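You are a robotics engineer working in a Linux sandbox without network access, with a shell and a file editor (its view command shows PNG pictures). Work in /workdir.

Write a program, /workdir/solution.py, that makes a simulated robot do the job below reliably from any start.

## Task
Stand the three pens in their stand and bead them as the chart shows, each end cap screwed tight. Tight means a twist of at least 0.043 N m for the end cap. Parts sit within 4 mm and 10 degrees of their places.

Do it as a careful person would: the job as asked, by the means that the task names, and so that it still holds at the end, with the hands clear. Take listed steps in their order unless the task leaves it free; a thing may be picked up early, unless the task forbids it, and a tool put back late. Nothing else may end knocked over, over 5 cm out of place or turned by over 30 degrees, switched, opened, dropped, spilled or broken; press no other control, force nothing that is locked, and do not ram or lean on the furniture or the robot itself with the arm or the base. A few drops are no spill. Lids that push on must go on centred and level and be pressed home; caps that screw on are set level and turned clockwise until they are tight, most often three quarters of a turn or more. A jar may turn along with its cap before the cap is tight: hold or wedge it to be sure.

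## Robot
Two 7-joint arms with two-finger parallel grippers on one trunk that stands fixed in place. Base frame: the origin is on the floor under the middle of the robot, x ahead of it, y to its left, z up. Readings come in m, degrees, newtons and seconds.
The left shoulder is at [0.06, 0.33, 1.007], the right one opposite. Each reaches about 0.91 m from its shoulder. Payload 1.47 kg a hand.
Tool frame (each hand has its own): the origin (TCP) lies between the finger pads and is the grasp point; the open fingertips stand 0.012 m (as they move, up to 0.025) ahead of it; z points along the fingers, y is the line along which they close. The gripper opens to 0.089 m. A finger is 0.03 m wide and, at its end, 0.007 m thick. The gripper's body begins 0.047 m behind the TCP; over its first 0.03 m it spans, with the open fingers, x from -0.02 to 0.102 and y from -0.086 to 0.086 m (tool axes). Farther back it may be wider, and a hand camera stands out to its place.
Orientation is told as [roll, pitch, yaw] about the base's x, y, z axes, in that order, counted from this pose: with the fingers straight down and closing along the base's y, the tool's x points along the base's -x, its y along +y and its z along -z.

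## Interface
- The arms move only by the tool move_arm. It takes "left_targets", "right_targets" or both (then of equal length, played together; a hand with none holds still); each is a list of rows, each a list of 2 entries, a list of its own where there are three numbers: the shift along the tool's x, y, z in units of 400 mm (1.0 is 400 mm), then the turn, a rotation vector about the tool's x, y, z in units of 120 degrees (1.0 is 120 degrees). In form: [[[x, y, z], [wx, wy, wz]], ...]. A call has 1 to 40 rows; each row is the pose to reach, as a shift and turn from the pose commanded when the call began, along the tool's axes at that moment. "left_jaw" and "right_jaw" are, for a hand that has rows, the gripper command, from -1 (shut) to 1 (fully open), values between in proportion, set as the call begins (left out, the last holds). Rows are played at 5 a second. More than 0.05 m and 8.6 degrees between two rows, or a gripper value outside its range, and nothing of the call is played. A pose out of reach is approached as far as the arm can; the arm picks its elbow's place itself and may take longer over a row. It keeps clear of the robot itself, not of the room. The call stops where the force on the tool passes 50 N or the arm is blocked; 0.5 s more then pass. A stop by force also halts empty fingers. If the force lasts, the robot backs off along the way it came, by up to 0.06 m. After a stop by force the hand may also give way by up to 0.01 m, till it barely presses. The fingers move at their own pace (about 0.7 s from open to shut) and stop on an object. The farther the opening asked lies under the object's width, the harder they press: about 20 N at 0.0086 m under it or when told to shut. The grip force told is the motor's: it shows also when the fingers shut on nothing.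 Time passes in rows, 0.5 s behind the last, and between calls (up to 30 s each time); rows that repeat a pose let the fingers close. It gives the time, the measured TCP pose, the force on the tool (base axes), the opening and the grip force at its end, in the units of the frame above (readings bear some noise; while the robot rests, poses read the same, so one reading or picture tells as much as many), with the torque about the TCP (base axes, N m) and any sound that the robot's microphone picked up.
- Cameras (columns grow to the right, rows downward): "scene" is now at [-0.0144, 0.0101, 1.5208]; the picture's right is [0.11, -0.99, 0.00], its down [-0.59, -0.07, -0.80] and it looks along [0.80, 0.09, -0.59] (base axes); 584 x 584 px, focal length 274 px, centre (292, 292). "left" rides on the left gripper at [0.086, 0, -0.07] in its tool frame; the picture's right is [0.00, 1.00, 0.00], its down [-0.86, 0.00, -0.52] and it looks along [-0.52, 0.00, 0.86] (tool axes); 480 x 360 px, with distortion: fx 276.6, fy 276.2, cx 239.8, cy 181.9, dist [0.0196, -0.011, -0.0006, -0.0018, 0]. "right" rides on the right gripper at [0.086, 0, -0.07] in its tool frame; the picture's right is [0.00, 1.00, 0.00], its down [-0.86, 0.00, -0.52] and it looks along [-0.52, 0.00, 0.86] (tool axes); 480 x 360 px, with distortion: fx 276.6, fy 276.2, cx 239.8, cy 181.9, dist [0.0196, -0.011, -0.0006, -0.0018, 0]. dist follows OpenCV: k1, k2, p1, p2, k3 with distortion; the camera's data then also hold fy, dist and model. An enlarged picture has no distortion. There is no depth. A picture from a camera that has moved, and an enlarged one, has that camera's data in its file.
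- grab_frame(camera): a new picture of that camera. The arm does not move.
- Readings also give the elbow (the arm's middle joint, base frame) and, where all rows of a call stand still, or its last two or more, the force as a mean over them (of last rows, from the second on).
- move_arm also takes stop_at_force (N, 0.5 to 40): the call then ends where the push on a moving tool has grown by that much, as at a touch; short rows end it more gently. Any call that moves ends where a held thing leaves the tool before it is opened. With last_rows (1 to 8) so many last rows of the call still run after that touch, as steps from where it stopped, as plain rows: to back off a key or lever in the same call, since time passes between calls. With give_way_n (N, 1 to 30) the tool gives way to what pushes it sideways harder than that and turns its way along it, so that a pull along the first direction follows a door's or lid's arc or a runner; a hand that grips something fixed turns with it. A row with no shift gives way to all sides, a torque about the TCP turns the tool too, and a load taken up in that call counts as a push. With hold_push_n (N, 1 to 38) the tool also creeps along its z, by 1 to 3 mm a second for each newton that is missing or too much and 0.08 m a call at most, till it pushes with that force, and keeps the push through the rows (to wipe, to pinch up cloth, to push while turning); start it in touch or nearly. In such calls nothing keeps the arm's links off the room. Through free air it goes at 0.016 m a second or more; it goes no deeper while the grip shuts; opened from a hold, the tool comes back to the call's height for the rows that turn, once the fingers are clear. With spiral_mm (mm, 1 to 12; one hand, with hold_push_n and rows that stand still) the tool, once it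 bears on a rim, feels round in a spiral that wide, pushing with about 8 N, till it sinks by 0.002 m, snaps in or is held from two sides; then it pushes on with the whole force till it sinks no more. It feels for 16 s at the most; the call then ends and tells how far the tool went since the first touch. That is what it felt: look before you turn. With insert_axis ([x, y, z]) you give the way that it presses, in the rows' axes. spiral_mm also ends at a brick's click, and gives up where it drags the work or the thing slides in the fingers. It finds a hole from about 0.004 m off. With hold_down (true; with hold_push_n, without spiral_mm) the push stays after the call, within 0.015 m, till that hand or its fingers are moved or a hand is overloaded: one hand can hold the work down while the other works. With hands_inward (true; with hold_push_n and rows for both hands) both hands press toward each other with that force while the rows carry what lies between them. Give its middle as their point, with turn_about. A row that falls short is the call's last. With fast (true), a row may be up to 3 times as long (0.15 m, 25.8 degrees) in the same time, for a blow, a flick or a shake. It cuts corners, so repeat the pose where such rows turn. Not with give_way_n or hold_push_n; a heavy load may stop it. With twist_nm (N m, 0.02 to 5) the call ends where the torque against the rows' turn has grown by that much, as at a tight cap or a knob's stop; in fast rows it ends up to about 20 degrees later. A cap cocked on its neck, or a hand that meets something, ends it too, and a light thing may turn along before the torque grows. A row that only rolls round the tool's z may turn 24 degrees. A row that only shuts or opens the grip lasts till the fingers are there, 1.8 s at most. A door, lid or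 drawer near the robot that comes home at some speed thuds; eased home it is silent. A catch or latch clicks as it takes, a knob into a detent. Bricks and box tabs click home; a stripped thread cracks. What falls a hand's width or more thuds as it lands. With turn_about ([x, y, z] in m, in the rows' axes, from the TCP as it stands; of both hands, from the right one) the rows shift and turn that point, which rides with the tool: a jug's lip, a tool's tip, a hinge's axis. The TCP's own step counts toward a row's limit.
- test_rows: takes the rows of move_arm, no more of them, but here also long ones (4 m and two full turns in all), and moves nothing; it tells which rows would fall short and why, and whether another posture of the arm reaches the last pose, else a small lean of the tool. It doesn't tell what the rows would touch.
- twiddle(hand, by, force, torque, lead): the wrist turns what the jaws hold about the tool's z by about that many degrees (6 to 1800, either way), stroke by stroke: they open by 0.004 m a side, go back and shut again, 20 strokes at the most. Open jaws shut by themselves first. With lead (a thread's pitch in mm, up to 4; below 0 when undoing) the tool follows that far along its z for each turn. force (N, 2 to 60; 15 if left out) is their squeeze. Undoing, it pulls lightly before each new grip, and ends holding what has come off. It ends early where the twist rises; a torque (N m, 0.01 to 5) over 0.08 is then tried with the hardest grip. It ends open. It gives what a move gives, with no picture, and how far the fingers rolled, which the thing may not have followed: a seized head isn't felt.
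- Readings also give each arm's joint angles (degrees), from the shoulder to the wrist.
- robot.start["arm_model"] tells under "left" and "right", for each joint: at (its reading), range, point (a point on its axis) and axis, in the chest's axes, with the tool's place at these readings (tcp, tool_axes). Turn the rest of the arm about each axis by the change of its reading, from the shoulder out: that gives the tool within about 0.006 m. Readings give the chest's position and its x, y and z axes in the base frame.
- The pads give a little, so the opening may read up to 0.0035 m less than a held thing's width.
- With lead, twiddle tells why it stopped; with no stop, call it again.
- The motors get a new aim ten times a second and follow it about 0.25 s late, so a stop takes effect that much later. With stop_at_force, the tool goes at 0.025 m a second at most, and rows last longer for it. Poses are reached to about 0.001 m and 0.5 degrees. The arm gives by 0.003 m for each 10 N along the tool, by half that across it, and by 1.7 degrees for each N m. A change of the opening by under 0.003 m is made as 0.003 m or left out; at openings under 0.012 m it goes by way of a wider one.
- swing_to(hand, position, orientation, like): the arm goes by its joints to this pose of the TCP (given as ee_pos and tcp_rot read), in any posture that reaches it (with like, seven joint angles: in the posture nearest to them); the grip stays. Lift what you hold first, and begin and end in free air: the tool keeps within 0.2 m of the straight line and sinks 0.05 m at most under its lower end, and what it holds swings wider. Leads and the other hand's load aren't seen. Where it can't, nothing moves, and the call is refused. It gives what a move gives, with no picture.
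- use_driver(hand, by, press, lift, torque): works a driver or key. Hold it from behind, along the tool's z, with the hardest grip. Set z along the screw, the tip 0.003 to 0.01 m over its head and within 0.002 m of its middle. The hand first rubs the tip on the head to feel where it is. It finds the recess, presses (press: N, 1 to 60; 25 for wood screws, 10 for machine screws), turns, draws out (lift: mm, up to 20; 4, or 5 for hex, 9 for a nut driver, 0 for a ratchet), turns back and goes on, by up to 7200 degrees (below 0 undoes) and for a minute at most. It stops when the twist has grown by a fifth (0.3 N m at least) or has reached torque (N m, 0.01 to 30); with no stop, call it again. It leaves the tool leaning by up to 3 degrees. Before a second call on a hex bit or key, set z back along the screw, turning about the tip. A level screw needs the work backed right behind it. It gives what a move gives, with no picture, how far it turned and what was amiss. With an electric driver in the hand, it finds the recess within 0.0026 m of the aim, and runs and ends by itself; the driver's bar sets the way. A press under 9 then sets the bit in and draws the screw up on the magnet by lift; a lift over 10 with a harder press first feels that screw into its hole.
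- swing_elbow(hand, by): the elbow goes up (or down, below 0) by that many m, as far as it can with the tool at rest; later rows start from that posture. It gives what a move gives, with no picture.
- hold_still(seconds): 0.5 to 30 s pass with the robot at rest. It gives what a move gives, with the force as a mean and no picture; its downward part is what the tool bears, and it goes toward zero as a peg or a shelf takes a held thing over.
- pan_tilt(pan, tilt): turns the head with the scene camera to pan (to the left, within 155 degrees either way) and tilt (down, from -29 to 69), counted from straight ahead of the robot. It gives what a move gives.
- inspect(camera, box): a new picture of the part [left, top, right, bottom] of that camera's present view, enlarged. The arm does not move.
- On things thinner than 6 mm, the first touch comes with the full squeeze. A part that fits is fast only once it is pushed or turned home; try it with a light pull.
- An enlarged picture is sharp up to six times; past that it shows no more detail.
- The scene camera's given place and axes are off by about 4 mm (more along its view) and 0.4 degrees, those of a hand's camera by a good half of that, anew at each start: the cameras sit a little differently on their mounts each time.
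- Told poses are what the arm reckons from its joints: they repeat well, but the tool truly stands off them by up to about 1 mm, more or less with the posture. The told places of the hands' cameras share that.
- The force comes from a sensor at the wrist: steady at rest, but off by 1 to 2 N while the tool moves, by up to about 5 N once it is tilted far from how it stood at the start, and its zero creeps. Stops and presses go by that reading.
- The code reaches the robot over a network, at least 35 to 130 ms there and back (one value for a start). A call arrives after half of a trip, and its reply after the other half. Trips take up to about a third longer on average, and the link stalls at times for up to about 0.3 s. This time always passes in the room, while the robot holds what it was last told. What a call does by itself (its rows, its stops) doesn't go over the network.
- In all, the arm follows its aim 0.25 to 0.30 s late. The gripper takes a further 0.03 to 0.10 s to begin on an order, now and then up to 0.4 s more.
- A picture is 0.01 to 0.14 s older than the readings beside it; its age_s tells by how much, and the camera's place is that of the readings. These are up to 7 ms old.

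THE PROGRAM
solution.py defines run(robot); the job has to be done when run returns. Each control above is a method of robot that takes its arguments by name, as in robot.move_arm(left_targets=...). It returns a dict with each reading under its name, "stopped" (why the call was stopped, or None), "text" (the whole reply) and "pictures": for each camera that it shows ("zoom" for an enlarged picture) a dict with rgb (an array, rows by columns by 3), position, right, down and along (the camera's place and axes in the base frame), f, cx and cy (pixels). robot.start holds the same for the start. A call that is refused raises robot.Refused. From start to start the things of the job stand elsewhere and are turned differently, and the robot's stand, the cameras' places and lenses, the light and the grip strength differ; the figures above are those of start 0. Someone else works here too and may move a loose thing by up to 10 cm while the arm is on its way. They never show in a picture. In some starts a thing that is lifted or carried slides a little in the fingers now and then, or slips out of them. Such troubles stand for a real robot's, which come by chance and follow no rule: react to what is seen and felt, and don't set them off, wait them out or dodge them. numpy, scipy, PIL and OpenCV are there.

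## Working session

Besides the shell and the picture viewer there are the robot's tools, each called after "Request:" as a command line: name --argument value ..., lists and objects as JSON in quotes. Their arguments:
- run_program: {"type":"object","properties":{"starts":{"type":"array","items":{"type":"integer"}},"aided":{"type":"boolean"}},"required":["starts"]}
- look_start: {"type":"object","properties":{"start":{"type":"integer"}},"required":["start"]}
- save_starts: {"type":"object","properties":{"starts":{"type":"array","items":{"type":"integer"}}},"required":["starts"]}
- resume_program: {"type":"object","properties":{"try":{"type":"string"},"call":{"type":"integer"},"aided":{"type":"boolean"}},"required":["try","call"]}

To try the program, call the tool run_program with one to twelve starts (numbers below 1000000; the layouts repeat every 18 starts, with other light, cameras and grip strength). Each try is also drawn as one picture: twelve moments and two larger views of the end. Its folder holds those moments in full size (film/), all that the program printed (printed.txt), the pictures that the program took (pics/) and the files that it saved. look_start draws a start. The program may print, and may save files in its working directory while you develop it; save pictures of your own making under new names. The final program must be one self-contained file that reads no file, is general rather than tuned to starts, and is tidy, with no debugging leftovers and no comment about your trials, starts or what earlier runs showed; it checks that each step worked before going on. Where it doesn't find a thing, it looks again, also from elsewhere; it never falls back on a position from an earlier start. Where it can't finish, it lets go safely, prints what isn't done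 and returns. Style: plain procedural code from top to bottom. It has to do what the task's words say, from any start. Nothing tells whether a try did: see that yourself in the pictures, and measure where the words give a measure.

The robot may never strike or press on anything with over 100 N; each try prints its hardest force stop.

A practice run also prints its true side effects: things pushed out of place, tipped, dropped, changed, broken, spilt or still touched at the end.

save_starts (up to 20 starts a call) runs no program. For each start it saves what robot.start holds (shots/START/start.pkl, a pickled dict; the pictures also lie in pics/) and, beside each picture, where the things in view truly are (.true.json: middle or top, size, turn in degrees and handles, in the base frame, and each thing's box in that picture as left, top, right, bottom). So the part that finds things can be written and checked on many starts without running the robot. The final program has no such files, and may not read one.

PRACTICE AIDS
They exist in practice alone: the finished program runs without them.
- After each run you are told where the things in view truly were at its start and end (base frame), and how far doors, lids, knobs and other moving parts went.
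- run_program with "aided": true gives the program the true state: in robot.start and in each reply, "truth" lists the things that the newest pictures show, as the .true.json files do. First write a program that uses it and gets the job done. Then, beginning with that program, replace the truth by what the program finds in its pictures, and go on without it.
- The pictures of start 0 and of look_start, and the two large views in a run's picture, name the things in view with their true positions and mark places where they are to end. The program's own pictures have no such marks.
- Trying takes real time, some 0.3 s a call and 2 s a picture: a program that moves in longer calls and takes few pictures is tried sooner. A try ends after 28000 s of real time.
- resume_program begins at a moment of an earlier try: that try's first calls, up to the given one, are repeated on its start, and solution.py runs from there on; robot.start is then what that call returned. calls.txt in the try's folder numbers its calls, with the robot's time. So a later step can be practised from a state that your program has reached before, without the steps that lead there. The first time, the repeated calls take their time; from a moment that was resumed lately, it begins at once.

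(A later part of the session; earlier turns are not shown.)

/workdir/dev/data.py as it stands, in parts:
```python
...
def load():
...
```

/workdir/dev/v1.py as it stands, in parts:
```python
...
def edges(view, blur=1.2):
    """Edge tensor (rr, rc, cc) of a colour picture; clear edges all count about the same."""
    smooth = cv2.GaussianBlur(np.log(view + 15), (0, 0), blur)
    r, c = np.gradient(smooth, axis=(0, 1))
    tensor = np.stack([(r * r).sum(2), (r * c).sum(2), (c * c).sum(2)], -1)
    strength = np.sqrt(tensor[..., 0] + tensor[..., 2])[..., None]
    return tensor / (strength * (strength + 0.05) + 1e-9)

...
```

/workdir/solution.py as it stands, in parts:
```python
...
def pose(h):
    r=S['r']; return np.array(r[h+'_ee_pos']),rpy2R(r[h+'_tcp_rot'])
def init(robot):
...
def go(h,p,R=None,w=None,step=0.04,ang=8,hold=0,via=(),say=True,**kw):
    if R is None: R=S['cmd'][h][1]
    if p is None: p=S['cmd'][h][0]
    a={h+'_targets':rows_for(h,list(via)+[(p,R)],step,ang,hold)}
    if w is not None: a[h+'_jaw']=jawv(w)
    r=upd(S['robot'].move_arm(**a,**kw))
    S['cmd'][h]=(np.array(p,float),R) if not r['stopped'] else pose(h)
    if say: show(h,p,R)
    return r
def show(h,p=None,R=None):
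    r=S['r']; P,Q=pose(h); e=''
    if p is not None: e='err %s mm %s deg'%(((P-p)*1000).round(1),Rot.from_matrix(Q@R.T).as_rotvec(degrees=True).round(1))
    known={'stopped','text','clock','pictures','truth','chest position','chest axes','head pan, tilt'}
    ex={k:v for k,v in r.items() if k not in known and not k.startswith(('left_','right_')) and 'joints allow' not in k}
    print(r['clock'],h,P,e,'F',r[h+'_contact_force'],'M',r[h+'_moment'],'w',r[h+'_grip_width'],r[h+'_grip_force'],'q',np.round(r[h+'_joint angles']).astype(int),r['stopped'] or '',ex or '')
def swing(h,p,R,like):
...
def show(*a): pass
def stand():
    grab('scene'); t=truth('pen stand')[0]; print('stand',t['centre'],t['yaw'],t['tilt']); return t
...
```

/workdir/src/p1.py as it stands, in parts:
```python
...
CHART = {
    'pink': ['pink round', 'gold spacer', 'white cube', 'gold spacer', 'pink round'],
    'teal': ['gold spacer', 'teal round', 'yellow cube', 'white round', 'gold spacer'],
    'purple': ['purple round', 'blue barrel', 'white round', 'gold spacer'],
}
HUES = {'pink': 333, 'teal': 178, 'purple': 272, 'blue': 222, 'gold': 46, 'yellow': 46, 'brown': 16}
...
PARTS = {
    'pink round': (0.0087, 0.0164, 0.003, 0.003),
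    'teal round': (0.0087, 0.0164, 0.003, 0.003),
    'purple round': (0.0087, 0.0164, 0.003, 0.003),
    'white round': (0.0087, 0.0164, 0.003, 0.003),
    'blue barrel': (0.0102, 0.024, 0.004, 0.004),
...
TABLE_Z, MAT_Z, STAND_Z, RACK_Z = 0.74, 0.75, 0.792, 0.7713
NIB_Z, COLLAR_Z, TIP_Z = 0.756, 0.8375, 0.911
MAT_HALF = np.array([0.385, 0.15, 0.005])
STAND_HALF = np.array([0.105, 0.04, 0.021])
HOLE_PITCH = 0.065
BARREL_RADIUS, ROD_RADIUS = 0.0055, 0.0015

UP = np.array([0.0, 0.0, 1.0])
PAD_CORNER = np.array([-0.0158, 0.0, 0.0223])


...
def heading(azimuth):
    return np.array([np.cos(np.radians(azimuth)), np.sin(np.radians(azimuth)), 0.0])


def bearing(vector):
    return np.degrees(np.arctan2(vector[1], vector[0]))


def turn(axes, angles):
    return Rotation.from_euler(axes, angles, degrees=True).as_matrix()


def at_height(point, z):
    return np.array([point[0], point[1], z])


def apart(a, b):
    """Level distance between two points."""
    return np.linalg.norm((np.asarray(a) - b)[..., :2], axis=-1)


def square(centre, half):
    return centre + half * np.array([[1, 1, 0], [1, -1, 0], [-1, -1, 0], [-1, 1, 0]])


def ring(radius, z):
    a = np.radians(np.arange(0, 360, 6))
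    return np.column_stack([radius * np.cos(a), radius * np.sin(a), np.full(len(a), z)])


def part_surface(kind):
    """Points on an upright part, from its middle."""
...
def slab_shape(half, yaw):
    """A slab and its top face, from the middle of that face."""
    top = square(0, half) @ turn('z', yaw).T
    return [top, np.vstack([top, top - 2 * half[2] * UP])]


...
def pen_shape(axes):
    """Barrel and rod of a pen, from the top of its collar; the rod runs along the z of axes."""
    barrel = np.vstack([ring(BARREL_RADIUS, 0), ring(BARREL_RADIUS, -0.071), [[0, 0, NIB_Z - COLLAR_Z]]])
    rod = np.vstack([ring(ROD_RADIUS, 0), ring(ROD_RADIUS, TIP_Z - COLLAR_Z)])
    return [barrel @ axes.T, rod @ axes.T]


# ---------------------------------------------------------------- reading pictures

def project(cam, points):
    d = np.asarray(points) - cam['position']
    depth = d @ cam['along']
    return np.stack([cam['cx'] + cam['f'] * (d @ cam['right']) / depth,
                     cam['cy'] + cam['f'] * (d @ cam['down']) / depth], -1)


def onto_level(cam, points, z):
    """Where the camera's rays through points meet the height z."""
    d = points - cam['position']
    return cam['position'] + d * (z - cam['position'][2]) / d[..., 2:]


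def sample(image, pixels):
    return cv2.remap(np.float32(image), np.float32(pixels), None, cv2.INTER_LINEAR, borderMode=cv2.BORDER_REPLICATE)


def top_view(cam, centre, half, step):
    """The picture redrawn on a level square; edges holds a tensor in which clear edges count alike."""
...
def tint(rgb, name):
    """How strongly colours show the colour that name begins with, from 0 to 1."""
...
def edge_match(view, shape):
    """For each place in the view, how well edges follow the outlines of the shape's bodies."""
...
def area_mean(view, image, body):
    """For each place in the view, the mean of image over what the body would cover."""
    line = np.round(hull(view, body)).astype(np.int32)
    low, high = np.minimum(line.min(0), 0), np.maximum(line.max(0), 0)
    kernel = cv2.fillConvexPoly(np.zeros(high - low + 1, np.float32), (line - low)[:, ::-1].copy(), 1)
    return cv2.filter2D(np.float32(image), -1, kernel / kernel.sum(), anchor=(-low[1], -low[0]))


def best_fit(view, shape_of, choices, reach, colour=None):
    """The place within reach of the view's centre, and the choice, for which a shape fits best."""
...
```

View /workdir/pics/m.png

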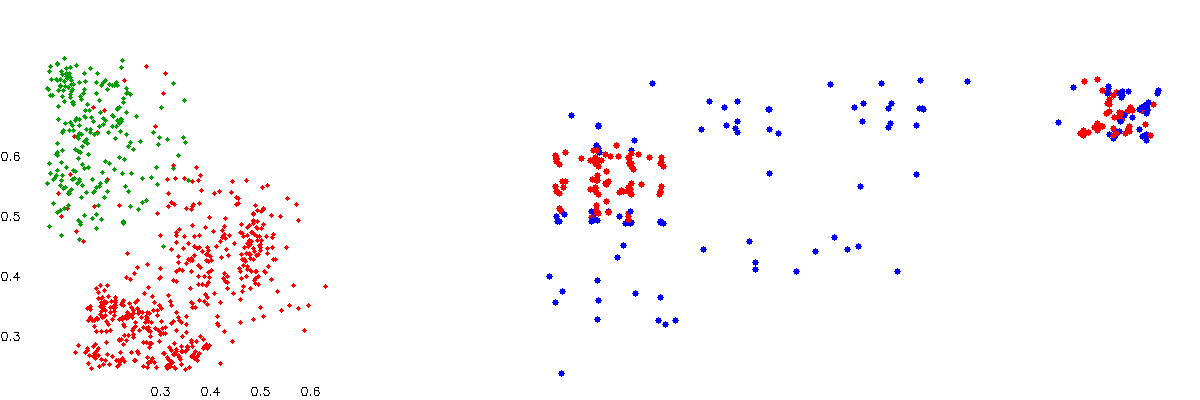

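```bash
cd /workdir; python3 - <<'E'
s=open('src/p1.py').read()
s=s.replace("""UP = np.array([0.0, 0.0, 1.0])
PAD_CORNER = np.array([-0.0158, 0.0, 0.0223])
""","""RACK_HALF = np.array([0.04, 0.072])
PIVOT_Z = 0.779  # a standing pen leans about this height

UP = np.array([0.0, 0.0, 1.0])
HANDS = ('left', 'right')
SHOULDER = {'left': np.array([0.06, 0.33, 1.007]), 'right': np.array([0.06, -0.33, 1.007])}
PARK = {'left': np.array([0.545, 0.53, 1.0]), 'right': np.array([0.575, -0.37, 1.0])}
ARM_SPAN = 0.645  # shoulder to wrist
# A hand's pose is its orientation and the place of the fingers' lower corner, given here in the tool frame.
CORNER = np.array([-0.015, 0.0, 0.025])
LOOK_OPENING = 0.05
PAD_CORNER = np.array([-0.0158, 0.0, 0.0223])  # as it shows at that opening
TRAVEL_Z = 0.955
LOOK_TILT, BEAD_TILT, PEN_TILT = 47, 52, 70


class Trouble(Exception):
    \"\"\"A step did not work.\"\"\"
""")
open('src/p1.py','w').write(s)
E
cat > src/p2.py <<'E'


# ---------------------------------------------------------------- moving

def tool(azimuth, tilt):
    """Fingers tilted from straight down towards azimuth, closing level, with the camera on top."""
    return turn('yz', [180 - tilt, azimuth]) @ turn('z', 180)


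def radial(hand, point):
    return bearing(point - SHOULDER[hand])


def other(hand):
    return HANDS[hand == 'left']


def pose(job, hand):
    axes = turn('xyz', job.reading[hand + '_tcp_rot']) @ np.diag([-1, 1, -1])
    return np.array(job.reading[hand + '_ee_pos']) + axes @ CORNER, axes


def width(job, hand):
    return job.reading[hand + '_grip_width']


def move(job, hand, path, opening=None, step=0.04, **options):
    """Takes the hand through the poses of path; tells why it was stopped, or None."""
    poses = [job.aim[hand]]
    for point, axes in path:
        start, start_axes = poses[-1]
        spin = Rotation.from_matrix(start_axes.T @ axes).as_rotvec()
        count = int(max(np.linalg.norm(point - start) / step, np.degrees(np.linalg.norm(spin)) / 8.4)) + 1
        poses += [(start + share * (point - start), start_axes @ Rotation.from_rotvec(share * spin).as_matrix())
                  for share in np.arange(1, count + 1) / count]
    if opening is not None:
        options[hand + '_jaw'] = float(np.clip(2 * opening / 0.089 - 1, -1, 1))
    for first in range(0, len(poses) - 1, 40):
        (start, start_axes), *rest = poses[first:first + 41]
        rows = [[((start_axes.T @ (point - axes @ CORNER - start) + CORNER) / 0.4).tolist(),
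                 (Rotation.from_matrix(start_axes.T @ axes).as_rotvec(degrees=True) / 120).tolist()]
                for point, axes in rest]
        job.reading = job.robot.move_arm(**{hand + '_targets': rows}, **options)
        if job.reading['stopped']:
            job.aim[hand] = pose(job, hand)
            return job.reading['stopped']
        job.aim[hand] = rest[-1]
    return None


def glide(job, hand, path, opening=None, step=0.04):
    """A move through free air, which has to arrive."""
    stopped = move(job, hand, path + path[-1:], opening, step)
    if stopped or np.linalg.norm(pose(job, hand)[0] - path[-1][0]) > 0.004:
        job.aim[hand] = pose(job, hand)
        raise Trouble(f'the {hand} hand did not get to its place ({stopped})')


def set_fingers(job, hand, opening):
    move(job, hand, [job.aim[hand]], opening)
    return width(job, hand)


def rise(job, hand, z=TRAVEL_Z):
    point, axes = job.aim[hand]
    if point[2] < z - 0.001:
        glide(job, hand, [(at_height(point, z), axes)])


def travel(job, hand, point, axes, opening=None, z=TRAVEL_Z):
    """Up, across above the pens, and straight down to a pose."""
    start, start_axes = job.aim[hand]
    above = (at_height(point, max(z, point[2])), axes)
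    glide(job, hand, [(at_height(start, max(z, start[2])), start_axes), above, above, (point, axes)], opening)


def swing(job, hand, point, axes, roll=0):
    """Goes by the joints to a pose, in the posture with the elbow up."""
    like = [radial(hand, point) * (-1 if hand == 'left' else 1), 30, 0, 100, 0, 10, roll]
    angles = Rotation.from_matrix(axes @ np.diag([-1, 1, -1])).as_euler('xyz', degrees=True)
    job.reading = job.robot.swing_to(hand=hand, position=(point - axes @ CORNER).tolist(),
                                     orientation=angles.tolist(), like=like)
    job.aim[hand] = pose(job, hand) if job.reading['stopped'] else (point, axes)
    if job.reading['stopped']:
        raise Trouble(f'the {hand} arm was stopped in a swing')


def park(job, hand):
    if np.linalg.norm(job.aim[hand][0] - PARK[hand]) > 0.001:
        rise(job, hand, 1.0)
        swing(job, hand, PARK[hand], tool(radial(hand, PARK[hand]), LOOK_TILT))


# ---------------------------------------------------------------- keeping clear

def block(low, high, spacing):
    """Points on the faces of a box."""
    sides = [np.linspace(a, b, int((b - a) / spacing) + 2) for a, b in zip(low, high)]
    points = np.stack(np.meshgrid(*sides), -1).reshape(-1, 3)
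    return points[((points == low) | (points == high)).any(1)]


def hand_shape(opening):
    """Points on a hand with its camera, in tool axes from the fingers' corner."""
    finger = block((-0.015, 0, -0.04), (0.015, 1, 0.025), 0.004 * np.ones(1)[0]) if False else None
    finger = block((-0.015, 0, -0.04), (0.015, 0.008, 0.025), 0.005)
    finger[:, 1] = opening / 2 + finger[:, 1] * np.interp(finger[:, 2], [-0.04, 0.01], [2.5, 1])
    half = 0.055 + 0.35 * opening
    return np.vstack([finger, finger * [1, -1, 1], block((-0.025, -half, -0.08), (0.03, half, -0.04), 0.01),
                      block((-0.04, -0.055, -0.2), (0.04, 0.055, -0.08), 0.02),
                      block((0.03, -0.022, -0.11), (0.105, 0.022, -0.048), 0.015)]) - CORNER


def in_frame(thing, points):
    """Level coordinates of points along and across a thing."""
    return ((points - thing.centre) @ turn('z', thing.yaw))[..., :2]


def outside(thing, half, points):
    """How far points lie outside a thing's rectangle (below 0 within it)."""
    over = np.abs(in_frame(thing, points)) - half[:2]
    return np.linalg.norm(np.maximum(over, 0), axis=-1) + np.minimum(over.max(-1), 0)


def floor_under(job, point):
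    return at_height(point, MAT_Z if outside(job.mat, MAT_HALF, point) < 0 else TABLE_Z)


def hole(job, index):
    return job.stand.centre + (1 - index) * HOLE_PITCH * heading(job.stand.yaw)


def clearance(job, points, ignore=None):
    """The least distance from points to the things on the table."""
    z = points[:, 2]
    gaps = [np.maximum(outside(job.stand, STAND_HALF, points), z - STAND_Z),
            np.maximum(outside(job.rack, RACK_HALF, points), z - RACK_Z - 0.01)]
    for pen in job.pens:
        if pen is not ignore and pen.standing:
            gaps.append(np.maximum(apart(points, hole(job, pen.index)) - 0.011, z - TIP_Z - 0.012))
    for part in job.parts:
        if part is not ignore:
            gaps.append(np.maximum(apart(points, part.centre) - PARTS[part.kind][0], z - MAT_Z - PARTS[part.kind][1]))
    return np.min(gaps)


def pose_quality(job, hand, point, axes, opening, ignore=None):
    """How much room a hand has at a pose, counted up to a comfortable 0.01 m; below 0 if the pose won't do."""
    level = tool(bearing(axes[:, 2]), np.degrees(np.arccos(-axes[2, 2]))) if axes[2, 0] < -0.3 else axes
    wrist = point + level @ [-0.061, 0, -0.272]
    spare = ARM_SPAN - np.linalg.norm(wrist - SHOULDER[hand])
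    if spare < 0 or wrist[1] < job.mat.centre[1] - MAT_HALF[0] - 0.12:
        return -1
    points = point + hand_shape(opening) @ axes.T
    room = min(clearance(job, points, ignore), wrist[2] - 0.06 - MAT_Z)
    if point[2] < MAT_Z - 0.002:
        room = min(room, 0.002 + np.maximum(outside(job.mat, MAT_HALF, points), points[:, 2] - MAT_Z).min())
    return min(room, 0.01)


def best_axes(job, hand, point, tilt, opening, ignore=None, azimuths=None):
    """The quality and the orientation of the best pose at point; facing straight out from the shoulder is liked."""
    ahead = radial(hand, point)
    offs = np.arange(-90, 91, 5) if azimuths is None else (np.array(azimuths) - ahead + 180) % 360 - 180
    rated = [(pose_quality(job, hand, point, tool(ahead + off, tilt), opening, ignore), off) for off in offs]
    quality, off = max(rated, key=lambda option: option[0] - 0.00005 * abs(option[1]))
    return quality, tool(ahead + off, tilt)


# ---------------------------------------------------------------- looking

def as_camera(picture):
    return {key: np.array(picture[key]) for key in ('rgb', 'position', 'right', 'down', 'along', 'f', 'cx', 'cy')}


def photograph(job, camera, points):
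    """An enlarged picture of what lies round points, from the scene camera or a hand's."""
    if camera == 'scene':
        cam, shift = job.scene_cam, job.shift['scene']
    else:
        point, axes = pose(job, camera)
        mount = job.mount[camera]
        cam = {**mount, **{key: axes @ mount[key] for key in ('right', 'down', 'along')},
               'position': point + axes @ mount['position']}
        shift = axes @ job.shift[camera]
    size = np.array(cam['rgb'].shape[1::-1])
    pixels = project(cam, points - shift)
    half = size * np.clip((np.ptp(pixels, axis=0) / size).max(), 1 / 6, 1) / 2
    middle = np.clip((pixels.min(0) + pixels.max(0)) / 2, half, size - half)
    reply = job.robot.inspect(camera=camera, box=[int(edge) for edge in (*(middle - half), *(middle + half))])
    cam = as_camera(reply['pictures']['zoom'])
    cam['position'] = cam['position'] + shift
    return cam


def look(job, camera, centre, half, step):
    return top_view(photograph(job, camera, square(centre, half)), centre, half, step)


def calibrate(job, hand):
    """Finds where a hand's camera really sits, from how the inner edges of the open fingers show."""
    point, axes = pose(job, hand)
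    corners = [point + axes @ (PAD_CORNER - CORNER + [0, side * LOOK_OPENING / 2, 0]) for side in (-1, 1)]
    cam = photograph(job, hand, square(point, 0.036))
    slope = cv2.Sobel(cv2.GaussianBlur(np.log(cam['rgb'].mean(2) + 10), (0, 0), 1), -1, 1, 0)
    offsets = np.stack(np.meshgrid(*[np.arange(-45, 45, 0.5)] * 2), -1)
    run = np.linspace(0.004, 0.02, 30)[:, None]
    found = []
    for side, corner in zip((-1, 1), corners):
        edge = project(cam, corner + np.vstack([run * axes[:, 0], -run * axes[:, 2]]))
        score = -side * sum(sample(slope, offsets + pixel) for pixel in edge)
        found.append(project(cam, corner) + offsets.reshape(-1, 2)[score.argmax()])
    fit = least_squares(lambda mm: (project(cam, corners - axes @ mm / 1000) - found).ravel(), np.zeros(3))
    job.shifts[hand].append(job.shift[hand] + fit.x / 1000)
    job.shift[hand] = np.median(job.shifts[hand], axis=0)


def note_stand(job, found):
    """Keeps the numbering of the holes: the stand's yaw points to the first one."""
    before = job.stand.yaw if job.stand else 75
    job.stand = SimpleNamespace(centre=found.centre, yaw=before + (found.yaw - before + 90) % 180 - 90)


def spot_stand(job):
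    view = look(job, 'scene', at_height(job.mat.centre, STAND_Z), 0.45, 0.003)
    found = best_fit(view, stand_shape, range(0, 180, 4), 0.35, 'brown')
    if found.score < 0.35:
        raise Trouble('the stand is not to be seen')
    view = look(job, 'scene', found.centre, 0.15, 0.001)
    note_stand(job, best_fit(view, stand_shape, found.yaw + np.arange(-4, 4.1, 0.5), 0.01))


def measure_stand(job, hand):
    """Measures the stand with a hand's camera from where the hand is."""
    cam = photograph(job, hand, square(job.stand.centre, 0.25))
    found = best_fit(top_view(cam, job.stand.centre, 0.25, 0.002), stand_shape,
                     job.stand.yaw + np.arange(-45, 46, 3), 0.14, 'brown')
    found = best_fit(top_view(cam, found.centre, 0.14, 0.0007), stand_shape,
                     found.yaw + np.arange(-3, 3.1, 0.5), 0.01)
    log('stand', hand, found)
    if found.score < 0.25:
        raise Trouble('the hand does not see the stand')
    note_stand(job, found)


def visit_stand(job, hand):
    park(job, other(hand))
    azimuth = radial(hand, job.stand.centre)
    point = at_height(job.stand.centre, TRAVEL_Z) - 0.11 * heading(azimuth)
    travel(job, hand, point, tool(azimuth, LOOK_TILT), LOOK_OPENING)
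    measure_stand(job, hand)


def spot_parts(job, view):
    """What looks like a loose bead or cap in a view of the scene camera."""
    scores = []
    for kind in PARTS:
        bodies = [part_surface(kind) @ turn('z', yaw).T for yaw in range(0, 90, 15 if 'cube' in kind else 90)]
        share = area_mean(view, tint(view.rgb, kind), 0.8 * bodies[0])
        scores.append(np.max([edge_match(view, [body]) for body in bodies], 0) * np.minimum(share + 0.3, 1))
    busy = view.edges[0] + view.edges[2]
    clutter = (9 * area_mean(view, busy, ring(0.033, 0)) - 4 * area_mean(view, busy, ring(0.022, 0))) / 5
    best = np.max(scores, 0)
    peaks = (best == cv2.dilate(best, np.ones((41, 41)))) & (best - clutter / 2 > 0.25)
    found = []
    for row, column in np.argwhere(peaks):
        kind = list(PARTS)[np.argmax([score[row, column] for score in scores])]
        point = view.points[row, column]
        centre = onto_level(view.cam, point, floor_under(job, point)[2] + PARTS[kind][1] / 2)
        hidden = min(outside(job.stand, STAND_HALF, onto_level(view.cam, point, z)) for z in (MAT_Z, STAND_Z))
        if hidden > 0.004 and outside(job.rack, RACK_HALF + 0.015, centre) > 0:
            found.append(SimpleNamespace(kind=kind, centre=centre, checked=False,
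                                         score=best[row, column] - clutter[row, column] / 2))
    return found


def survey(job):
    """With both hands out of the way, finds the mat, the stand and the loose parts."""
    for hand in HANDS:
        park(job, hand)
    spot_mat(job)
    spot_stand(job)
    found = []
    for along in (-0.375, -0.125, 0.125, 0.375):
        centre = job.mat.centre + along * heading(job.mat.yaw) + [-0.03, 0, 0.007]
        parts = spot_parts(job, look(job, 'scene', centre, 0.2, 0.0008))
        found += [part for part in parts if abs(part.centre[1] - centre[1]) < 0.14
                  and outside(job.mat, MAT_HALF, part.centre) < (0.12 if part.centre[0] < 0.75 else 0)]
    job.parts = []
    for part in sorted(found, key=lambda part: -part.score):
        if all(apart(part.centre, known.centre) > 0.014 for known in job.parts):
            job.parts.append(part)
    log('parts', *[f'{p.kind} {(p.centre[:2] * 1000).round()} {p.score:.2f};' for p in job.parts])


def spot_mat(job):
    view = look(job, 'scene', np.array([0.71, 0.0, MAT_Z]), 0.65, 0.002)
    job.mat = best_fit(view, lambda yaw: slab_shape(MAT_HALF, yaw), np.arange(80, 100.1, 1), 0.2)
    if job.mat.score < 0.25:
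        raise Trouble('the mat is not to be seen')


def lying_pen_shape(yaw):
    return pen_shape(turn('yz', [90, yaw]))


def spot_pen(job, pen):
    """Finds a lying pen with the scene camera; its place is its collar's, its yaw that of its rod."""
    view = look(job, 'scene', at_height(job.mat.centre, RACK_Z), 0.5, 0.002)
    found = best_fit(view, lying_pen_shape, range(0, 360, 6), 0.48, pen.colour)
    log('spot', pen.colour, found)
    if found.score < 0.3 or found.share < 0.4:
        raise Trouble(f'the {pen.colour} pen is not to be seen')
    pen.centre, pen.yaw = found.centre, found.yaw


def standing_pen_shape(pen, lean):
    """The free rod of a standing pen and what lies under it, from the rod's tip."""
    top = COLLAR_Z + sum(PARTS[kind][1] for kind in pen.beads) - TIP_Z
    rod = np.vstack([ring(ROD_RADIUS, 0), ring(ROD_RADIUS, top)])
    if pen.beads and 'cube' not in pen.beads[-1]:
        under = part_surface(pen.beads[-1]) + (top - PARTS[pen.beads[-1]][1] / 2) * UP
    else:
        under = ring(ROD_RADIUS if pen.beads else BARREL_RADIUS, top)
    return [body + body[:, 2:] * at_height(lean, 0) / (TIP_Z - PIVOT_Z) for body in (rod, under)]


def find_tip(job, hand, pen):
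    """Measures where the tip of a standing pen's rod is, from where the hand is."""
    plumb = at_height(hole(job, pen.index), TIP_Z)
    view = look(job, hand, plumb, 0.035, 0.0002)
    leans = [np.zeros(3)] + [0.004 * heading(azimuth) for azimuth in range(0, 360, 45)]
    found = best_fit(view, lambda lean: standing_pen_shape(pen, lean), leans, 0.012)
    log('tip', pen.colour, len(pen.beads), ((found.centre - plumb)[:2] * 1000).round(1), (found.yaw[:2] * 1000).round(), f'{found.score:.2f}')
    keep('tip', view, pen=pen, plumb=plumb, hand=hand)
    if found.score < 0.3:
        raise Trouble(f'the tip of the {pen.colour} pen is not where it was')
    return found.centre
E
sed -i '/if False else None/d' src/p2.py
cat > src/p3.py <<'E'


# ---------------------------------------------------------------- pens

PEN_GRIP = np.array([0.015, 0.0, -0.004])  # where a pen lies between the fingers, from their corner
PEN_AXIS = tool(0, PEN_TILT).T @ UP  # the way its rod points, in tool axes
GRIP_TO_COLLAR = 0.029


def take_pen(job, pen):
    """Picks a lying pen up by its barrel; gives the hand that holds it."""
    hand = min(HANDS, key=lambda hand: apart(pen.centre, SHOULDER[hand]))
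    park(job, other(hand))
    azimuth = radial(hand, pen.centre)
    travel(job, hand, pen.centre + 0.07 * UP - 0.04 * heading(azimuth), tool(azimuth, LOOK_TILT), LOOK_OPENING)
    found = best_fit(look(job, hand, pen.centre, 0.11, 0.0005), lying_pen_shape,
                     pen.yaw + np.arange(-8, 8.1, 1), 0.02, pen.colour)
    log('pen', pen.colour, found)
    if found.score < 0.3 or found.share < 0.4:
        raise Trouble(f'the {pen.colour} pen is not where it was')
    pen.centre, pen.yaw = found.centre, found.yaw
    rod = heading(pen.yaw)
    roll = 12 * np.sign(np.cross(UP, rod) @ heading(azimuth))
    axes = Rotation.from_rotvec(roll * rod, degrees=True).as_matrix() @ tool(pen.yaw, PEN_TILT - 90)
    point = pen.centre - GRIP_TO_COLLAR * rod - axes @ PEN_GRIP
    travel(job, hand, point + 0.02 * UP, axes, 0.022, z=0.86)
    glide(job, hand, [(point, axes)], step=0.01)
    if not 0.007 < set_fingers(job, hand, 0) < 0.013:
        set_fingers(job, hand, 0.022)
        raise Trouble(f'the fingers missed the {pen.colour} pen')
    glide(job, hand, [(point + 0.03 * UP, axes)], step=0.015)
    return hand


def stand_pen(job, pen):
    hand = take_pen(job, pen)
    rise(job, hand, 1.0)
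    drop = COLLAR_Z - NIB_Z - GRIP_TO_COLLAR
    target = hole(job, pen.index)
    offset = drop * UP - tool(radial(hand, target), PEN_TILT) @ PEN_GRIP
    axes = tool(radial(hand, target), PEN_TILT)
    swing(job, hand, at_height(target, TRAVEL_Z) + offset - 0.08 * heading(radial(hand, target)), axes)
    glide(job, hand, [job.aim[hand]])
    measure_stand(job, hand)
    keep('held pen', photograph(job, hand, square(job.aim[hand][0], 0.03)), pen=pen, hand=hand)
    target = hole(job, pen.index)
    quality, axes = best_axes(job, hand, target + offset - 0.022 * UP, PEN_TILT, 0.025)
    offset = drop * UP - axes @ PEN_GRIP
    travel(job, hand, target + offset + 0.006 * UP, axes, z=TRAVEL_Z + 0.03)
    keep('held pen', photograph(job, hand, square(job.aim[hand][0], 0.03)), pen=pen, hand=hand)
    stopped = move(job, hand, [(target + offset - 0.03 * UP, axes)], stop_at_force=5)
    depth = (target + offset - pose(job, hand)[0])[2]
    log('insert', f'{quality:.3f} {depth:.4f}', stopped)
    if depth < 0.018:
        raise Trouble(f'the {pen.colour} pen did not go into its hole')
    set_fingers(job, hand, 0.025)
    pen.standing = True
    point, axes = job.aim[hand]
    glide(job, hand, [(point - 0.05 * axes[:, 2], axes)])
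    rise(job, hand)


# ---------------------------------------------------------------- beads

def family(kind):
    return HUES.get(kind.split()[0])


def upright_shape(kind, yaw):
    return [part_surface(kind) @ turn('z', yaw).T]


def fit_part(view, kind, reach):
    lying = range(0, 360 if kind == 'end cap' else 180, 15)
    choices = [(0, yaw) for yaw in range(0, 90, 3)] if 'cube' in kind else [(0, 0)] + [(90, yaw) for yaw in lying]
    surface = part_surface(kind)
    found = best_fit(view, lambda angles: [surface @ turn('yz', angles).T], choices, reach, kind)
    found.kind, (found.tilt, found.yaw) = kind, found.yaw
    return found


def find_bore(view, found):
    """Sets a bead's tilt and yaw by where its dark bore shows from above, if it shows."""
    radius, height = PARTS[found.kind][:2]
    inside = apart(view.points, found.centre) < radius - 0.001
    light = area_mean(view, view.rgb.max(2), ring(0.0013, 0))
    darkest = np.where(inside, light, 255)
    spot = view.points.reshape(-1, 3)[darkest.argmin()]
    usual = np.median(light[inside])
    bore = inside & (apart(view.points, spot) < 0.004) & (view.rgb.max(2) <= (darkest.min() + usual) / 2)
    offset = onto_level(view.cam, view.points[bore].mean(0), found.centre[2] + height / 2) - found.centre
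    darkness = darkest.min() / usual
    log('bore', f'{darkness:.2f}', (offset[:2] * 1000).round(1))
    if darkness < 0.4 and apart(offset, 0) < 0.0018:
        found.tilt = 0
    elif darkness < 0.8 and 'round' in found.kind:
        found.tilt, found.yaw = np.degrees(np.arcsin(min(apart(offset, 0) / radius * 1.2, 1))), bearing(offset)
    else:
        found.tilt = 90


def examine(job, hand, part):
    """Looks at a loose part from straight above: what it is, where, and how it lies."""
    park(job, other(hand))
    for height in (0.05, 0.1, 0.19):
        point = floor_under(job, part.centre) + height * UP
        quality, axes = best_axes(job, hand, point, LOOK_TILT, LOOK_OPENING)
        if quality > 0.005:
            break
    else:
        raise Trouble(f'the {part.kind} is out of reach')
    travel(job, hand, point, axes, LOOK_OPENING)
    if len(job.shifts[hand]) < 3:
        calibrate(job, hand)
    view = look(job, hand, part.centre, 0.034, 0.00025)
    keep('examine', view, hand=hand, kind=part.kind)
    found = max((fit_part(view, kind, 0.018) for kind in PARTS if family(kind) == family(part.kind)),
                key=lambda found: found.score)
    log('examine', hand, part.kind, found, ((found.centre - part.centre)[:2] * 1000).round(1))
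    if found.score < 0.42:
        job.parts.remove(part)
        return False
    if found.kind != 'end cap':
        find_bore(view, found)
    part.kind, part.centre, part.tilt, part.yaw, part.checked = found.kind, found.centre, found.tilt, found.yaw, True
    return True


def pick(job, hand, part, point, axes):
    """Takes a part with the fingers' corner at point, and lifts it."""
    size = 2 * PARTS[part.kind][0]
    glide(job, hand, [(at_height(point, job.aim[hand][0][2]), axes), (point + 0.015 * UP, axes)], size + 0.011)
    stopped = move(job, hand, [(point, axes)], stop_at_force=6)
    grip = set_fingers(job, hand, 0)
    log('pick', f'{grip:.4f}', stopped, ((pose(job, hand)[0] - point) * 1000).round(1))
    if not size - 0.004 < grip < size + 0.002:
        set_fingers(job, hand, size + 0.011)
        rise(job, hand)
        raise Trouble(f'the fingers missed the {part.kind}')
    job.parts.remove(part)
    glide(job, hand, [(point + 0.02 * UP, axes)], step=0.01)


def take_part(job, kind):
    """Picks up an upright part of a kind; gives the hand that holds it."""
    for _ in range(12):
        options = [part for part in job.parts if part.kind == kind] or \
            [part for part in job.parts if family(part.kind) == family(kind) and not part.checked]
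        if not options:
            raise Trouble(f'no {kind} is to be seen')
        part = options[0]
        hand = min(HANDS, key=lambda hand: apart(part.centre, SHOULDER[hand]))
        if not examine(job, hand, part) or part.kind != kind:
            continue
        if part.tilt:
            raise Trouble('lying')
        point = floor_under(job, part.centre)
        azimuths = part.yaw + np.arange(0, 360, 90) if 'cube' in kind else None
        quality, axes = best_axes(job, hand, point, BEAD_TILT, 2 * PARTS[kind][0] + 0.011, part, azimuths)
        log('grasp', f'{quality:.4f}', round(bearing(axes[:, 2]) - radial(hand, point)))
        if quality < 0.001:
            raise Trouble('no room')
        pick(job, hand, part, point, axes)
        return hand
    raise Trouble(f'no {kind} could be taken')


def held_offset(job, hand, kind):
    """Where the foot of the held part is, from the fingers' corner, in tool axes."""
    point, axes = pose(job, hand)
    height = PARTS[kind][1]
    view = look(job, hand, point + height / 2 * UP, 0.018, 0.00015)
    keep('held', view, hand=hand, kind=kind)
    body = part_surface(kind) @ turn('z', bearing(axes[:, 2])).T
    bore = [] if kind == 'end cap' else [ring(0.0022, height / 2 - 0.0008), ring(0.003, height / 2)]
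    found = best_fit(view, lambda _: [body] + bore, [0], 0.006)
    offset = found.centre - view.centre
    log('held', f'{found.score:.2f}', (offset @ turn('z', bearing(axes[:, 2])) * 1000).round(1)[:2])
    return axes.T @ offset


def thread(job, pen, kind):
    hand = take_part(job, kind)
    plumb = at_height(hole(job, pen.index), TIP_Z)
    opening = 2 * PARTS[kind][0] + 0.01
    quality, axes = best_axes(job, hand, plumb - 0.02 * UP, BEAD_TILT, opening, pen)
    ahead = heading(bearing(axes[:, 2]))
    for back, side in ((0.09, 0), (0.06, 0.04), (0.06, -0.04), (0.03, 0), (0.06, 0)):
        travel(job, hand, plumb - back * ahead + side * np.cross(UP, ahead) + 0.03 * UP, axes, z=0.941)
        tip = find_tip(job, hand, pen)
    offset = axes @ held_offset(job, hand, kind)
    seat = COLLAR_Z + sum(PARTS[bead][1] for bead in pen.beads) + 0.002
    lean = (tip - plumb) / (TIP_Z - PIVOT_Z) + UP
    depth = max(depth for depth in np.linspace(0.01, TIP_Z - seat, 12)
                if depth == 0.01 or pose_quality(job, hand, plumb - depth * UP, axes, opening, pen) > 0.004)
    glide(job, hand, [(tip - offset + 0.03 * UP, axes), (tip - offset + 0.005 * UP, axes)], step=0.02)
    stopped = move(job, hand, [(tip - offset - 0.004 * UP, axes), (tip - offset - depth * lean, axes)], stop_at_force=4)
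    log('thread', kind, f'{quality:.3f} {depth:.3f} {TIP_Z - pose(job, hand)[0][2]:.4f}', stopped, job.reading[hand + '_contact_force'])
    if stopped and TIP_Z - pose(job, hand)[0][2] < 0.008:
        raise Trouble('missed')
    set_fingers(job, hand, opening)
    pen.beads.append(kind)
    rise(job, hand)


# ---------------------------------------------------------------- the job

def begin(robot):
    job = SimpleNamespace(robot=robot, reading=robot.start, aim={}, mount={}, stand=None, parts=[],
                          shift={camera: np.zeros(3) for camera in HANDS + ('scene',)},
                          shifts={hand: [] for hand in HANDS})
    job.pens = [SimpleNamespace(colour=colour, index=index, standing=False, beads=[], capped=False)
                for index, colour in enumerate(CHART)]
    for hand in HANDS:
        point, axes = job.aim[hand] = pose(job, hand)
        cam = as_camera(robot.start['pictures'][hand])
        job.mount[hand] = {**cam, **{key: axes.T @ cam[key] for key in ('right', 'down', 'along')},
                           'position': axes.T @ (cam['position'] - point)}
    return job


def take_stock(job):
    for hand in HANDS:
        park(job, hand)
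    job.reading = job.robot.pan_tilt(pan=0, tilt=46)
    job.scene_cam = as_camera(job.robot.grab_frame(camera='scene')['pictures']['scene'])
    spot_mat(job)
    spot_stand(job)
    for hand in HANDS[::-1]:
        visit_stand(job, hand)
        calibrate(job, hand)
    measure_stand(job, hand)
    measured = job.stand
    park(job, hand)
    spot_stand(job)
    job.shift['scene'] = measured.centre - job.stand.centre
    log('shifts', *[(s * 1000).round(1) for s in job.shift.values()])
    for pen in job.pens:
        spot_pen(job, pen)
    yaw = job.pens[0].yaw
    job.rack = SimpleNamespace(centre=np.mean([pen.centre for pen in job.pens], 0) - 0.034 * heading(yaw), yaw=yaw)
    survey(job)
    job.stand = measured


def work(job):
    take_stock(job)
    for pen in job.pens[::-1]:
        stand_pen(job, pen)
    for pen in job.pens:
        for kind in CHART[pen.colour]:
            thread(job, pen, kind)
    for hand in HANDS:
        park(job, hand)
E
cat > src/dbg.py <<'E'


import pickle, copy, traceback
DBG = SimpleNamespace(job=None, kept=[], truth=None, lines=[])
def log(*a):
    def f(x):
        if isinstance(x, SimpleNamespace) and hasattr(x, 'score'):
            return f"[{getattr(x,'kind','')} {(x.centre[:2]*1000).round(1)} y{x.yaw:.1f} t{getattr(x,'tilt',0)} s{x.score:.2f} c{x.share:.2f}]"
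        return str(x)[:70] if isinstance(x, str) else str(x)
    DBG.lines.append(f"{DBG.job.reading['clock']:.0f} #{DBG.n} " + ' '.join(f(x) for x in a))
def keep(tag, view, **k):
    cam = view.cam if isinstance(view, SimpleNamespace) else view
    cam = dict(cam); cam['rgb'] = cv2.imencode('.jpg', cam['rgb'], [1, 97])[1]
    DBG.kept.append(dict(tag=tag, cam=cam, centre=getattr(view, 'centre', None), truth=DBG.truth, n=DBG.n, pose=pose(DBG.job, k['hand']) if 'hand' in k else None, **copy.deepcopy(k)))
class Spy:
    def __init__(s, r): s.r = r; s.start = r.start; s.Refused = r.Refused; DBG.n = 0
    def __getattr__(s, name):
        def call(**k):
            if name in ('move_arm', 'swing_to') and 'job' in vars(DBG) and DBG.job:
                DBG.states[DBG.n] = pickle.dumps({a: b for a, b in vars(DBG.job).items() if a not in ('robot', 'reading', 'mount', 'scene_cam')})
            r = getattr(s.r, name)(**k); DBG.n += 1
            if 'pictures' in r and r['pictures']: DBG.truth = r.get('truth')
            if r.get('stopped'): DBG.lines.append(f"   #{DBG.n} stopped: {r['stopped'][:150]}")
            if 'right_elbow' in r: DBG.elbow = min(DBG.elbow, r['right_elbow'][1])
            return r
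        return call
def run(robot):
    DBG.states = {}; DBG.elbow = 0
    DBG.job = job = begin(Spy(robot))
    try:
        work(job)
    except Exception:
        print(traceback.format_exc()[-500:]); print('\n'.join(DBG.lines[-3:]))
    print('elbow', DBG.elbow)
    open('log.txt', 'w').write('\n'.join(DBG.lines) + '\n')
    pickle.dump(DBG.kept, open('kept.pkl', 'wb')); pickle.dump(DBG.states, open('states.pkl', 'wb'))
E
cat > build.sh <<'E'
cd /workdir; cat src/p1.py src/p2.py src/p3.py src/dbg.py > solution.py; python3 -c "import solution"
E
sh build.sh; python3 - <<'E'
import solution as s, lib1, numpy as np
print(np.abs(s.tool(20,50)-lib1.tool(20,50)).max(), len(s.hand_shape(0.03)))
import pickle; st=pickle.load(open('shots/0/start.pkl','rb')); print(st['pictures']['left'].keys())
E
```

```text
3.3306690738754696e-16 1278
dict_keys(['position', 'right', 'down', 'along', 'f', 'cx', 'cy', 'fy', 'dist', 'model', 'age_s', 'rgb'])
```

Request:
run_program --starts '[36,38,42]' --aided true

```text
start 36: the program ran to its end; ended at 52 s after 33 calls; force stops 0; side effects: none; picture: runs/015_start36/film.png
truly, at the start (base frame, m): pen stand middle [0.798, 0.082, 0.771], turned -90.0 degrees; pink pen middle [0.753, 0.362, 0.771], turned 0.0 degrees; pink round bead middle [0.753, -0.263, 0.758], turned 171.0 degrees; gold spacer bead middle [0.58, 0.356, 0.754], turned -146.0 degrees; white cube bead middle [0.621, -0.233, 0.757], turned -90.0 degrees; gold spacer bead middle [0.623, -0.092, 0.754], turned 70.0 degrees; pink round bead middle [0.58, 0.432, 0.758], turned 97.0 degrees; teal pen middle [0.797, 0.362, 0.771], turned 0.0 degrees; gold spacer bead middle [0.672, -0.081, 0.754], turned -6.0 degrees; teal round bead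 middle [0.662, 0.261, 0.758], turned 120.0 degrees; yellow cube bead middle [0.673, -0.233, 0.757], turned -90.0 degrees; white round bead middle [0.64, -0.059, 0.758], turned -6.0 degrees; gold spacer bead middle [0.673, -0.133, 0.754], turned -90.0 degrees; purple pen middle [0.709, 0.362, 0.771], turned 0.0 degrees; purple round bead middle [0.673, -0.183, 0.758], turned -90.0 degrees; blue barrel bead middle [0.621, -0.183, 0.762], turned -90.0 degrees
truly, at the end (base frame, m): pen stand middle [0.798, 0.082, 0.771], turned -90.0 degrees; pink pen middle [0.753, 0.362, 0.771], turned 0.0 degrees; pink round bead middle [0.753, -0.263, 0.758], turned 171.0 degrees; gold spacer bead middle [0.58, 0.356, 0.754], turned -146.0 degrees; white cube bead middle [0.621, -0.233, 0.757], turned -90.0 degrees; gold spacer bead middle [0.623, -0.092, 0.754], turned 70.0 degrees; pink round bead middle [0.58, 0.432, 0.758], turned 97.0 degrees; teal pen middle [0.797, 0.362, 0.771], turned 0.0 degrees; gold spacer bead middle [0.672, -0.081, 0.754], turned -6.0 degrees; teal round bead middle [0.662, 0.261, 0.758], turned 120.0 degrees; yellow cube bead middle [0.673, -0.233, 0.757], turned -90.0 degrees; white round bead middle [0.64, -0.059, 0.758], turned -6.0 degrees; gold spacer bead middle [0.673, -0.133, 0.754], turned -90.0 degrees; purple pen middle [0.709, 0.362, 0.771], turned 0.0 degrees; purple round bead middle [0.673, -0.183, 0.758], turned -90.0 degrees; blue barrel bead middle [0.621, -0.183, 0.762], turned -90.0 degrees
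^^^^^^^^^^^^^^^^^^^^^^^^^^^^^^^^^^^^^^^^^^^^^^^^^^^^^
  File "solution.py", line 281, in travel
    glide(job, hand, [(at_height(start, max(z, start[2])), start_axes), above, above, (point, axes)], opening)
    ~~~~~^^^^^^^^^^^^^^^^^^^^^^^^^^^^^^^^^^^^^^^^^^^^^^^^^^^^^^^^^^^^^^^^^^^^^^^^^^^^^^^^^^^^^^^^^^^^^^^^^^^^^
  File "solution.py", line 263, in glide
    raise Trouble(f'the {hand} hand did not get to its place ({stopped})')
<run_path>.Trouble: the left hand did not get to its place (None)

32 #24 spot teal [ [1084.  196.] y186.0 t0 s0.51 c0.49]
32 #25 spot purple [ [1054.   26.] y180.0 t0 s0.54 c0.49]
32 #32 parts gold spacer [ 673. -133.] 0.68; gold spacer [ 624. -131.] 0.63; gold spacer [673. -81.] 0.63; white round [665. 327.] 0.59; teal round [664. 261.] 0.59; gold spacer [624. -92.] 0.57; purple round [ 674. -183.] 0.54; blue barrel [ 623. -183.] 0.53; gold spacer [582. 356.] 0.53; yellow cube [ 672. -233.] 0.52; pink round [ 754. -263.] 0.52; white round [643. -59.] 0.49; end cap [625. -15.] 0.49; end cap [704. 173.] 0.48; white round [ 625. -233.] 0.47; pink round [583. 432.] 0.45; end cap [718.  61.] 0.37; white cube [ 839. -294.] 0.27; white cube [836. -33.] 0.27;
elbow -0.3919

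start 38: the program ran to its end; ended at 51 s after 31 calls; force stops 0; side effects: none; picture: runs/015_start38/film.png
truly, at the start (base frame, m): pen stand middle [0.798, -0.018, 0.771], turned -90.0 degrees; pink pen middle [0.753, 0.262, 0.771], turned 0.0 degrees; pink round bead middle [0.758, -0.328, 0.758], turned -79.0 degrees; gold spacer bead middle [0.579, 0.369, 0.754], turned 133.0 degrees; white cube bead middle [0.621, -0.333, 0.757], turned -90.0 degrees; gold spacer bead middle [0.798, -0.186, 0.754], turned -138.0 degrees; pink round bead middle [0.549, 0.148, 0.748], turned 101.0 degrees; teal pen middle [0.797, 0.262, 0.771], turned 0.0 degrees; gold spacer bead middle [0.703, -0.167, 0.754], turned -157.0 degrees; teal round bead middle [0.591, 0.319, 0.758], turned -80.0 degrees; yellow cube bead middle [0.673, -0.333, 0.757], turned -90.0 degrees; white round bead middle [0.656, -0.174, 0.758], turned 129.0 degrees; gold spacer bead middle [0.663, -0.128, 0.754], turned -48.0 degrees; purple pen middle [0.709, 0.262, 0.771], turned 0.0 degrees; purple round bead middle [0.673, -0.283, 0.758], turned -90.0 degrees; blue barrel bead middle [0.621, -0.283, 0.762], turned -90.0 degrees
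truly, at the end (base frame, m): pen stand middle [0.798, -0.018, 0.771], turned -90.0 degrees; pink pen middle [0.753, 0.262, 0.771], turned 0.0 degrees; pink round bead middle [0.758, -0.328, 0.758], turned -79.0 degrees; gold spacer bead middle [0.579, 0.369, 0.754], turned 133.0 degrees; white cube bead middle [0.621, -0.333, 0.757], turned -90.0 degrees; pink round bead middle [0.549, 0.148, 0.748], turned 101.0 degrees; teal pen middle [0.797, 0.262, 0.771], turned 0.0 degrees; teal round bead middle [0.591, 0.319, 0.758], turned -80.0 degrees; yellow cube bead middle [0.673, -0.333, 0.757], turned -90.0 degrees; white round bead middle [0.656, -0.174, 0.758], turned 129.0 degrees; purple pen middle [0.709, 0.262, 0.771], turned 0.0 degrees; purple round bead middle [0.673, -0.283, 0.758], turned -90.0 degrees; blue barrel bead middle [0.621, -0.283, 0.762], turned -90.0 degrees; white round bead middle [0.648, 0.146, 0.758], turned 164.0 degrees; end cap middle [0.624, 0.081, 0.757], turned 132.0 degrees; end cap middle [0.705, -0.009, 0.757], turned -118.0 degrees
^^^^^^^^^^^^^^^^^^^^^^^^^^^^^^^^^^^^^^^^^^^^^^^^^^^^
  File "solution.py", line 281, in travel
    glide(job, hand, [(at_height(start, max(z, start[2])), start_axes), above, above, (point, axes)], opening)
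    ~~~~~^^^^^^^^^^^^^^^^^^^^^^^^^^^^^^^^^^^^^^^^^^^^^^^^^^^^^^^^^^^^^^^^^^^^^^^^^^^^^^^^^^^^^^^^^^^^^^^^^^^^^
  File "solution.py", line 263, in glide
    raise Trouble(f'the {hand} hand did not get to its place ({stopped})')
<run_path>.Trouble: the right hand did not get to its place (None)

31 #22 spot teal [ [1062.  138.] y186.0 t0 s0.51 c0.47]
31 #23 spot purple [ [1046.   -6.] y180.0 t0 s0.52 c0.50]
31 #30 parts gold spacer [ 799. -183.] 0.71; gold spacer [ 738. -192.] 0.71; gold spacer [ 705. -165.] 0.67; gold spacer [ 666. -126.] 0.66; purple round [ 678. -281.] 0.59; teal round [594. 316.] 0.56; end cap [625.  80.] 0.56; pink round [ 762. -324.] 0.54; blue barrel [ 627. -281.] 0.53; gold spacer [581. 365.] 0.53; end cap [706.  -8.] 0.52; gold spacer [ 672. -331.] 0.51; pink round [553. 147.] 0.50; end cap [654. -95.] 0.45; white cube [ 625. -329.] 0.43; white round [651. 145.] 0.43; white round [ 661. -173.] 0.43; white cube [864.  99.] 0.30; white cube [ 866. -135.] 0.29; white cube [833.  99.] 0.28; gold spacer [698. 318.] 0.26; white cube [835. 353.] 0.26;
elbow -0.5152

start 42: the program ran to its end; ended at 49 s after 32 calls; force stops 0; side effects: none; picture: runs/015_start42/film.png
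truly, at the start (base frame, m): pen stand middle [0.798, -0.068, 0.771], turned -90.0 degrees; pink pen middle [0.753, 0.212, 0.771], turned 0.0 degrees; pink round bead middle [0.732, -0.412, 0.758], turned 65.0 degrees; gold spacer bead middle [0.612, 0.141, 0.754], turned -163.0 degrees; white cube bead middle [0.621, -0.383, 0.757], turned -90.0 degrees; gold spacer bead middle [0.699, -0.19, 0.754], turned 112.0 degrees; pink round bead middle [0.657, 0.181, 0.758], turned 13.0 degrees; teal pen middle [0.797, 0.212, 0.771], turned 0.0 degrees; gold spacer bead middle [0.615, -0.196, 0.754], turned -76.0 degrees; teal round bead middle [0.537, 0.139, 0.748], turned 18.0 degrees; yellow cube bead middle [0.673, -0.383, 0.757], turned -90.0 degrees; white round bead middle [0.654, -0.184, 0.758], turned 146.0 degrees; gold spacer bead middle [0.743, -0.197, 0.754], turned 178.0 degrees; purple pen middle [0.709, 0.212, 0.771], turned 0.0 degrees; purple round bead middle [0.673, -0.333, 0.758], turned -90.0 degrees; blue barrel bead middle [0.621, -0.333, 0.762], turned -90.0 degrees
truly, at the end (base frame, m): pen stand middle [0.798, -0.068, 0.771], turned -90.0 degrees; pink pen middle [0.753, 0.212, 0.771], turned 0.0 degrees; gold spacer bead middle [0.612, 0.141, 0.754], turned -163.0 degrees; gold spacer bead middle [0.699, -0.19, 0.754], turned 112.0 degrees; pink round bead middle [0.657, 0.181, 0.758], turned 13.0 degrees; teal pen middle [0.797, 0.212, 0.771], turned 0.0 degrees; gold spacer bead middle [0.615, -0.196, 0.754], turned -76.0 degrees; teal round bead middle [0.537, 0.139, 0.748], turned 18.0 degrees; white round bead middle [0.654, -0.184, 0.758], turned 146.0 degrees; gold spacer bead middle [0.743, -0.197, 0.754], turned 178.0 degrees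; purple pen middle [0.709, 0.212, 0.771], turned 0.0 degrees; blue barrel bead middle [0.621, -0.333, 0.762], turned -90.0 degrees; white round bead middle [0.603, 0.31, 0.758], turned -3.0 degrees; gold spacer bead middle [0.769, -0.262, 0.754], turned -113.0 degrees; end cap middle [0.723, 0.021, 0.757], turned -104.0 degrees; end cap middle [0.719, -0.059, 0.757], turned 136.0 degrees
^^^^^^^^^^^^^^^^^^^^^^^^^^^^^^^^^^^^^^^^^^^^^^^^^^^^
  File "solution.py", line 281, in travel
    glide(job, hand, [(at_height(start, max(z, start[2])), start_axes), above, above, (point, axes)], opening)
    ~~~~~^^^^^^^^^^^^^^^^^^^^^^^^^^^^^^^^^^^^^^^^^^^^^^^^^^^^^^^^^^^^^^^^^^^^^^^^^^^^^^^^^^^^^^^^^^^^^^^^^^^^^
  File "solution.py", line 263, in glide
    raise Trouble(f'the {hand} hand did not get to its place ({stopped})')
<run_path>.Trouble: the right hand did not get to its place (None)

29 #23 spot teal [ [1086. -108.] y174.0 t0 s0.54 c0.50]
29 #24 spot purple [ [1046. -224.] y168.0 t0 s0.53 c0.72]
29 #31 parts gold spacer [ 767. -264.] 0.70; gold spacer [ 696. -191.] 0.67; white round [611. 318.] 0.66; white round [ 652. -184.] 0.65; gold spacer [ 612. -196.] 0.65; gold spacer [610. 143.] 0.65; gold spacer [ 741. -198.] 0.64; purple round [ 670. -335.] 0.56; blue barrel [ 619. -335.] 0.56; pink round [656. 184.] 0.54; yellow cube [ 670. -386.] 0.54; teal round [535. 142.] 0.50; pink round [ 729. -416.] 0.49; white round [ 619. -386.] 0.46; end cap [698. -98.] 0.41; end cap [719.  21.] 0.34; white round [714. -59.] 0.32; white cube [835.  47.] 0.29;
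elbow -0.4902
```

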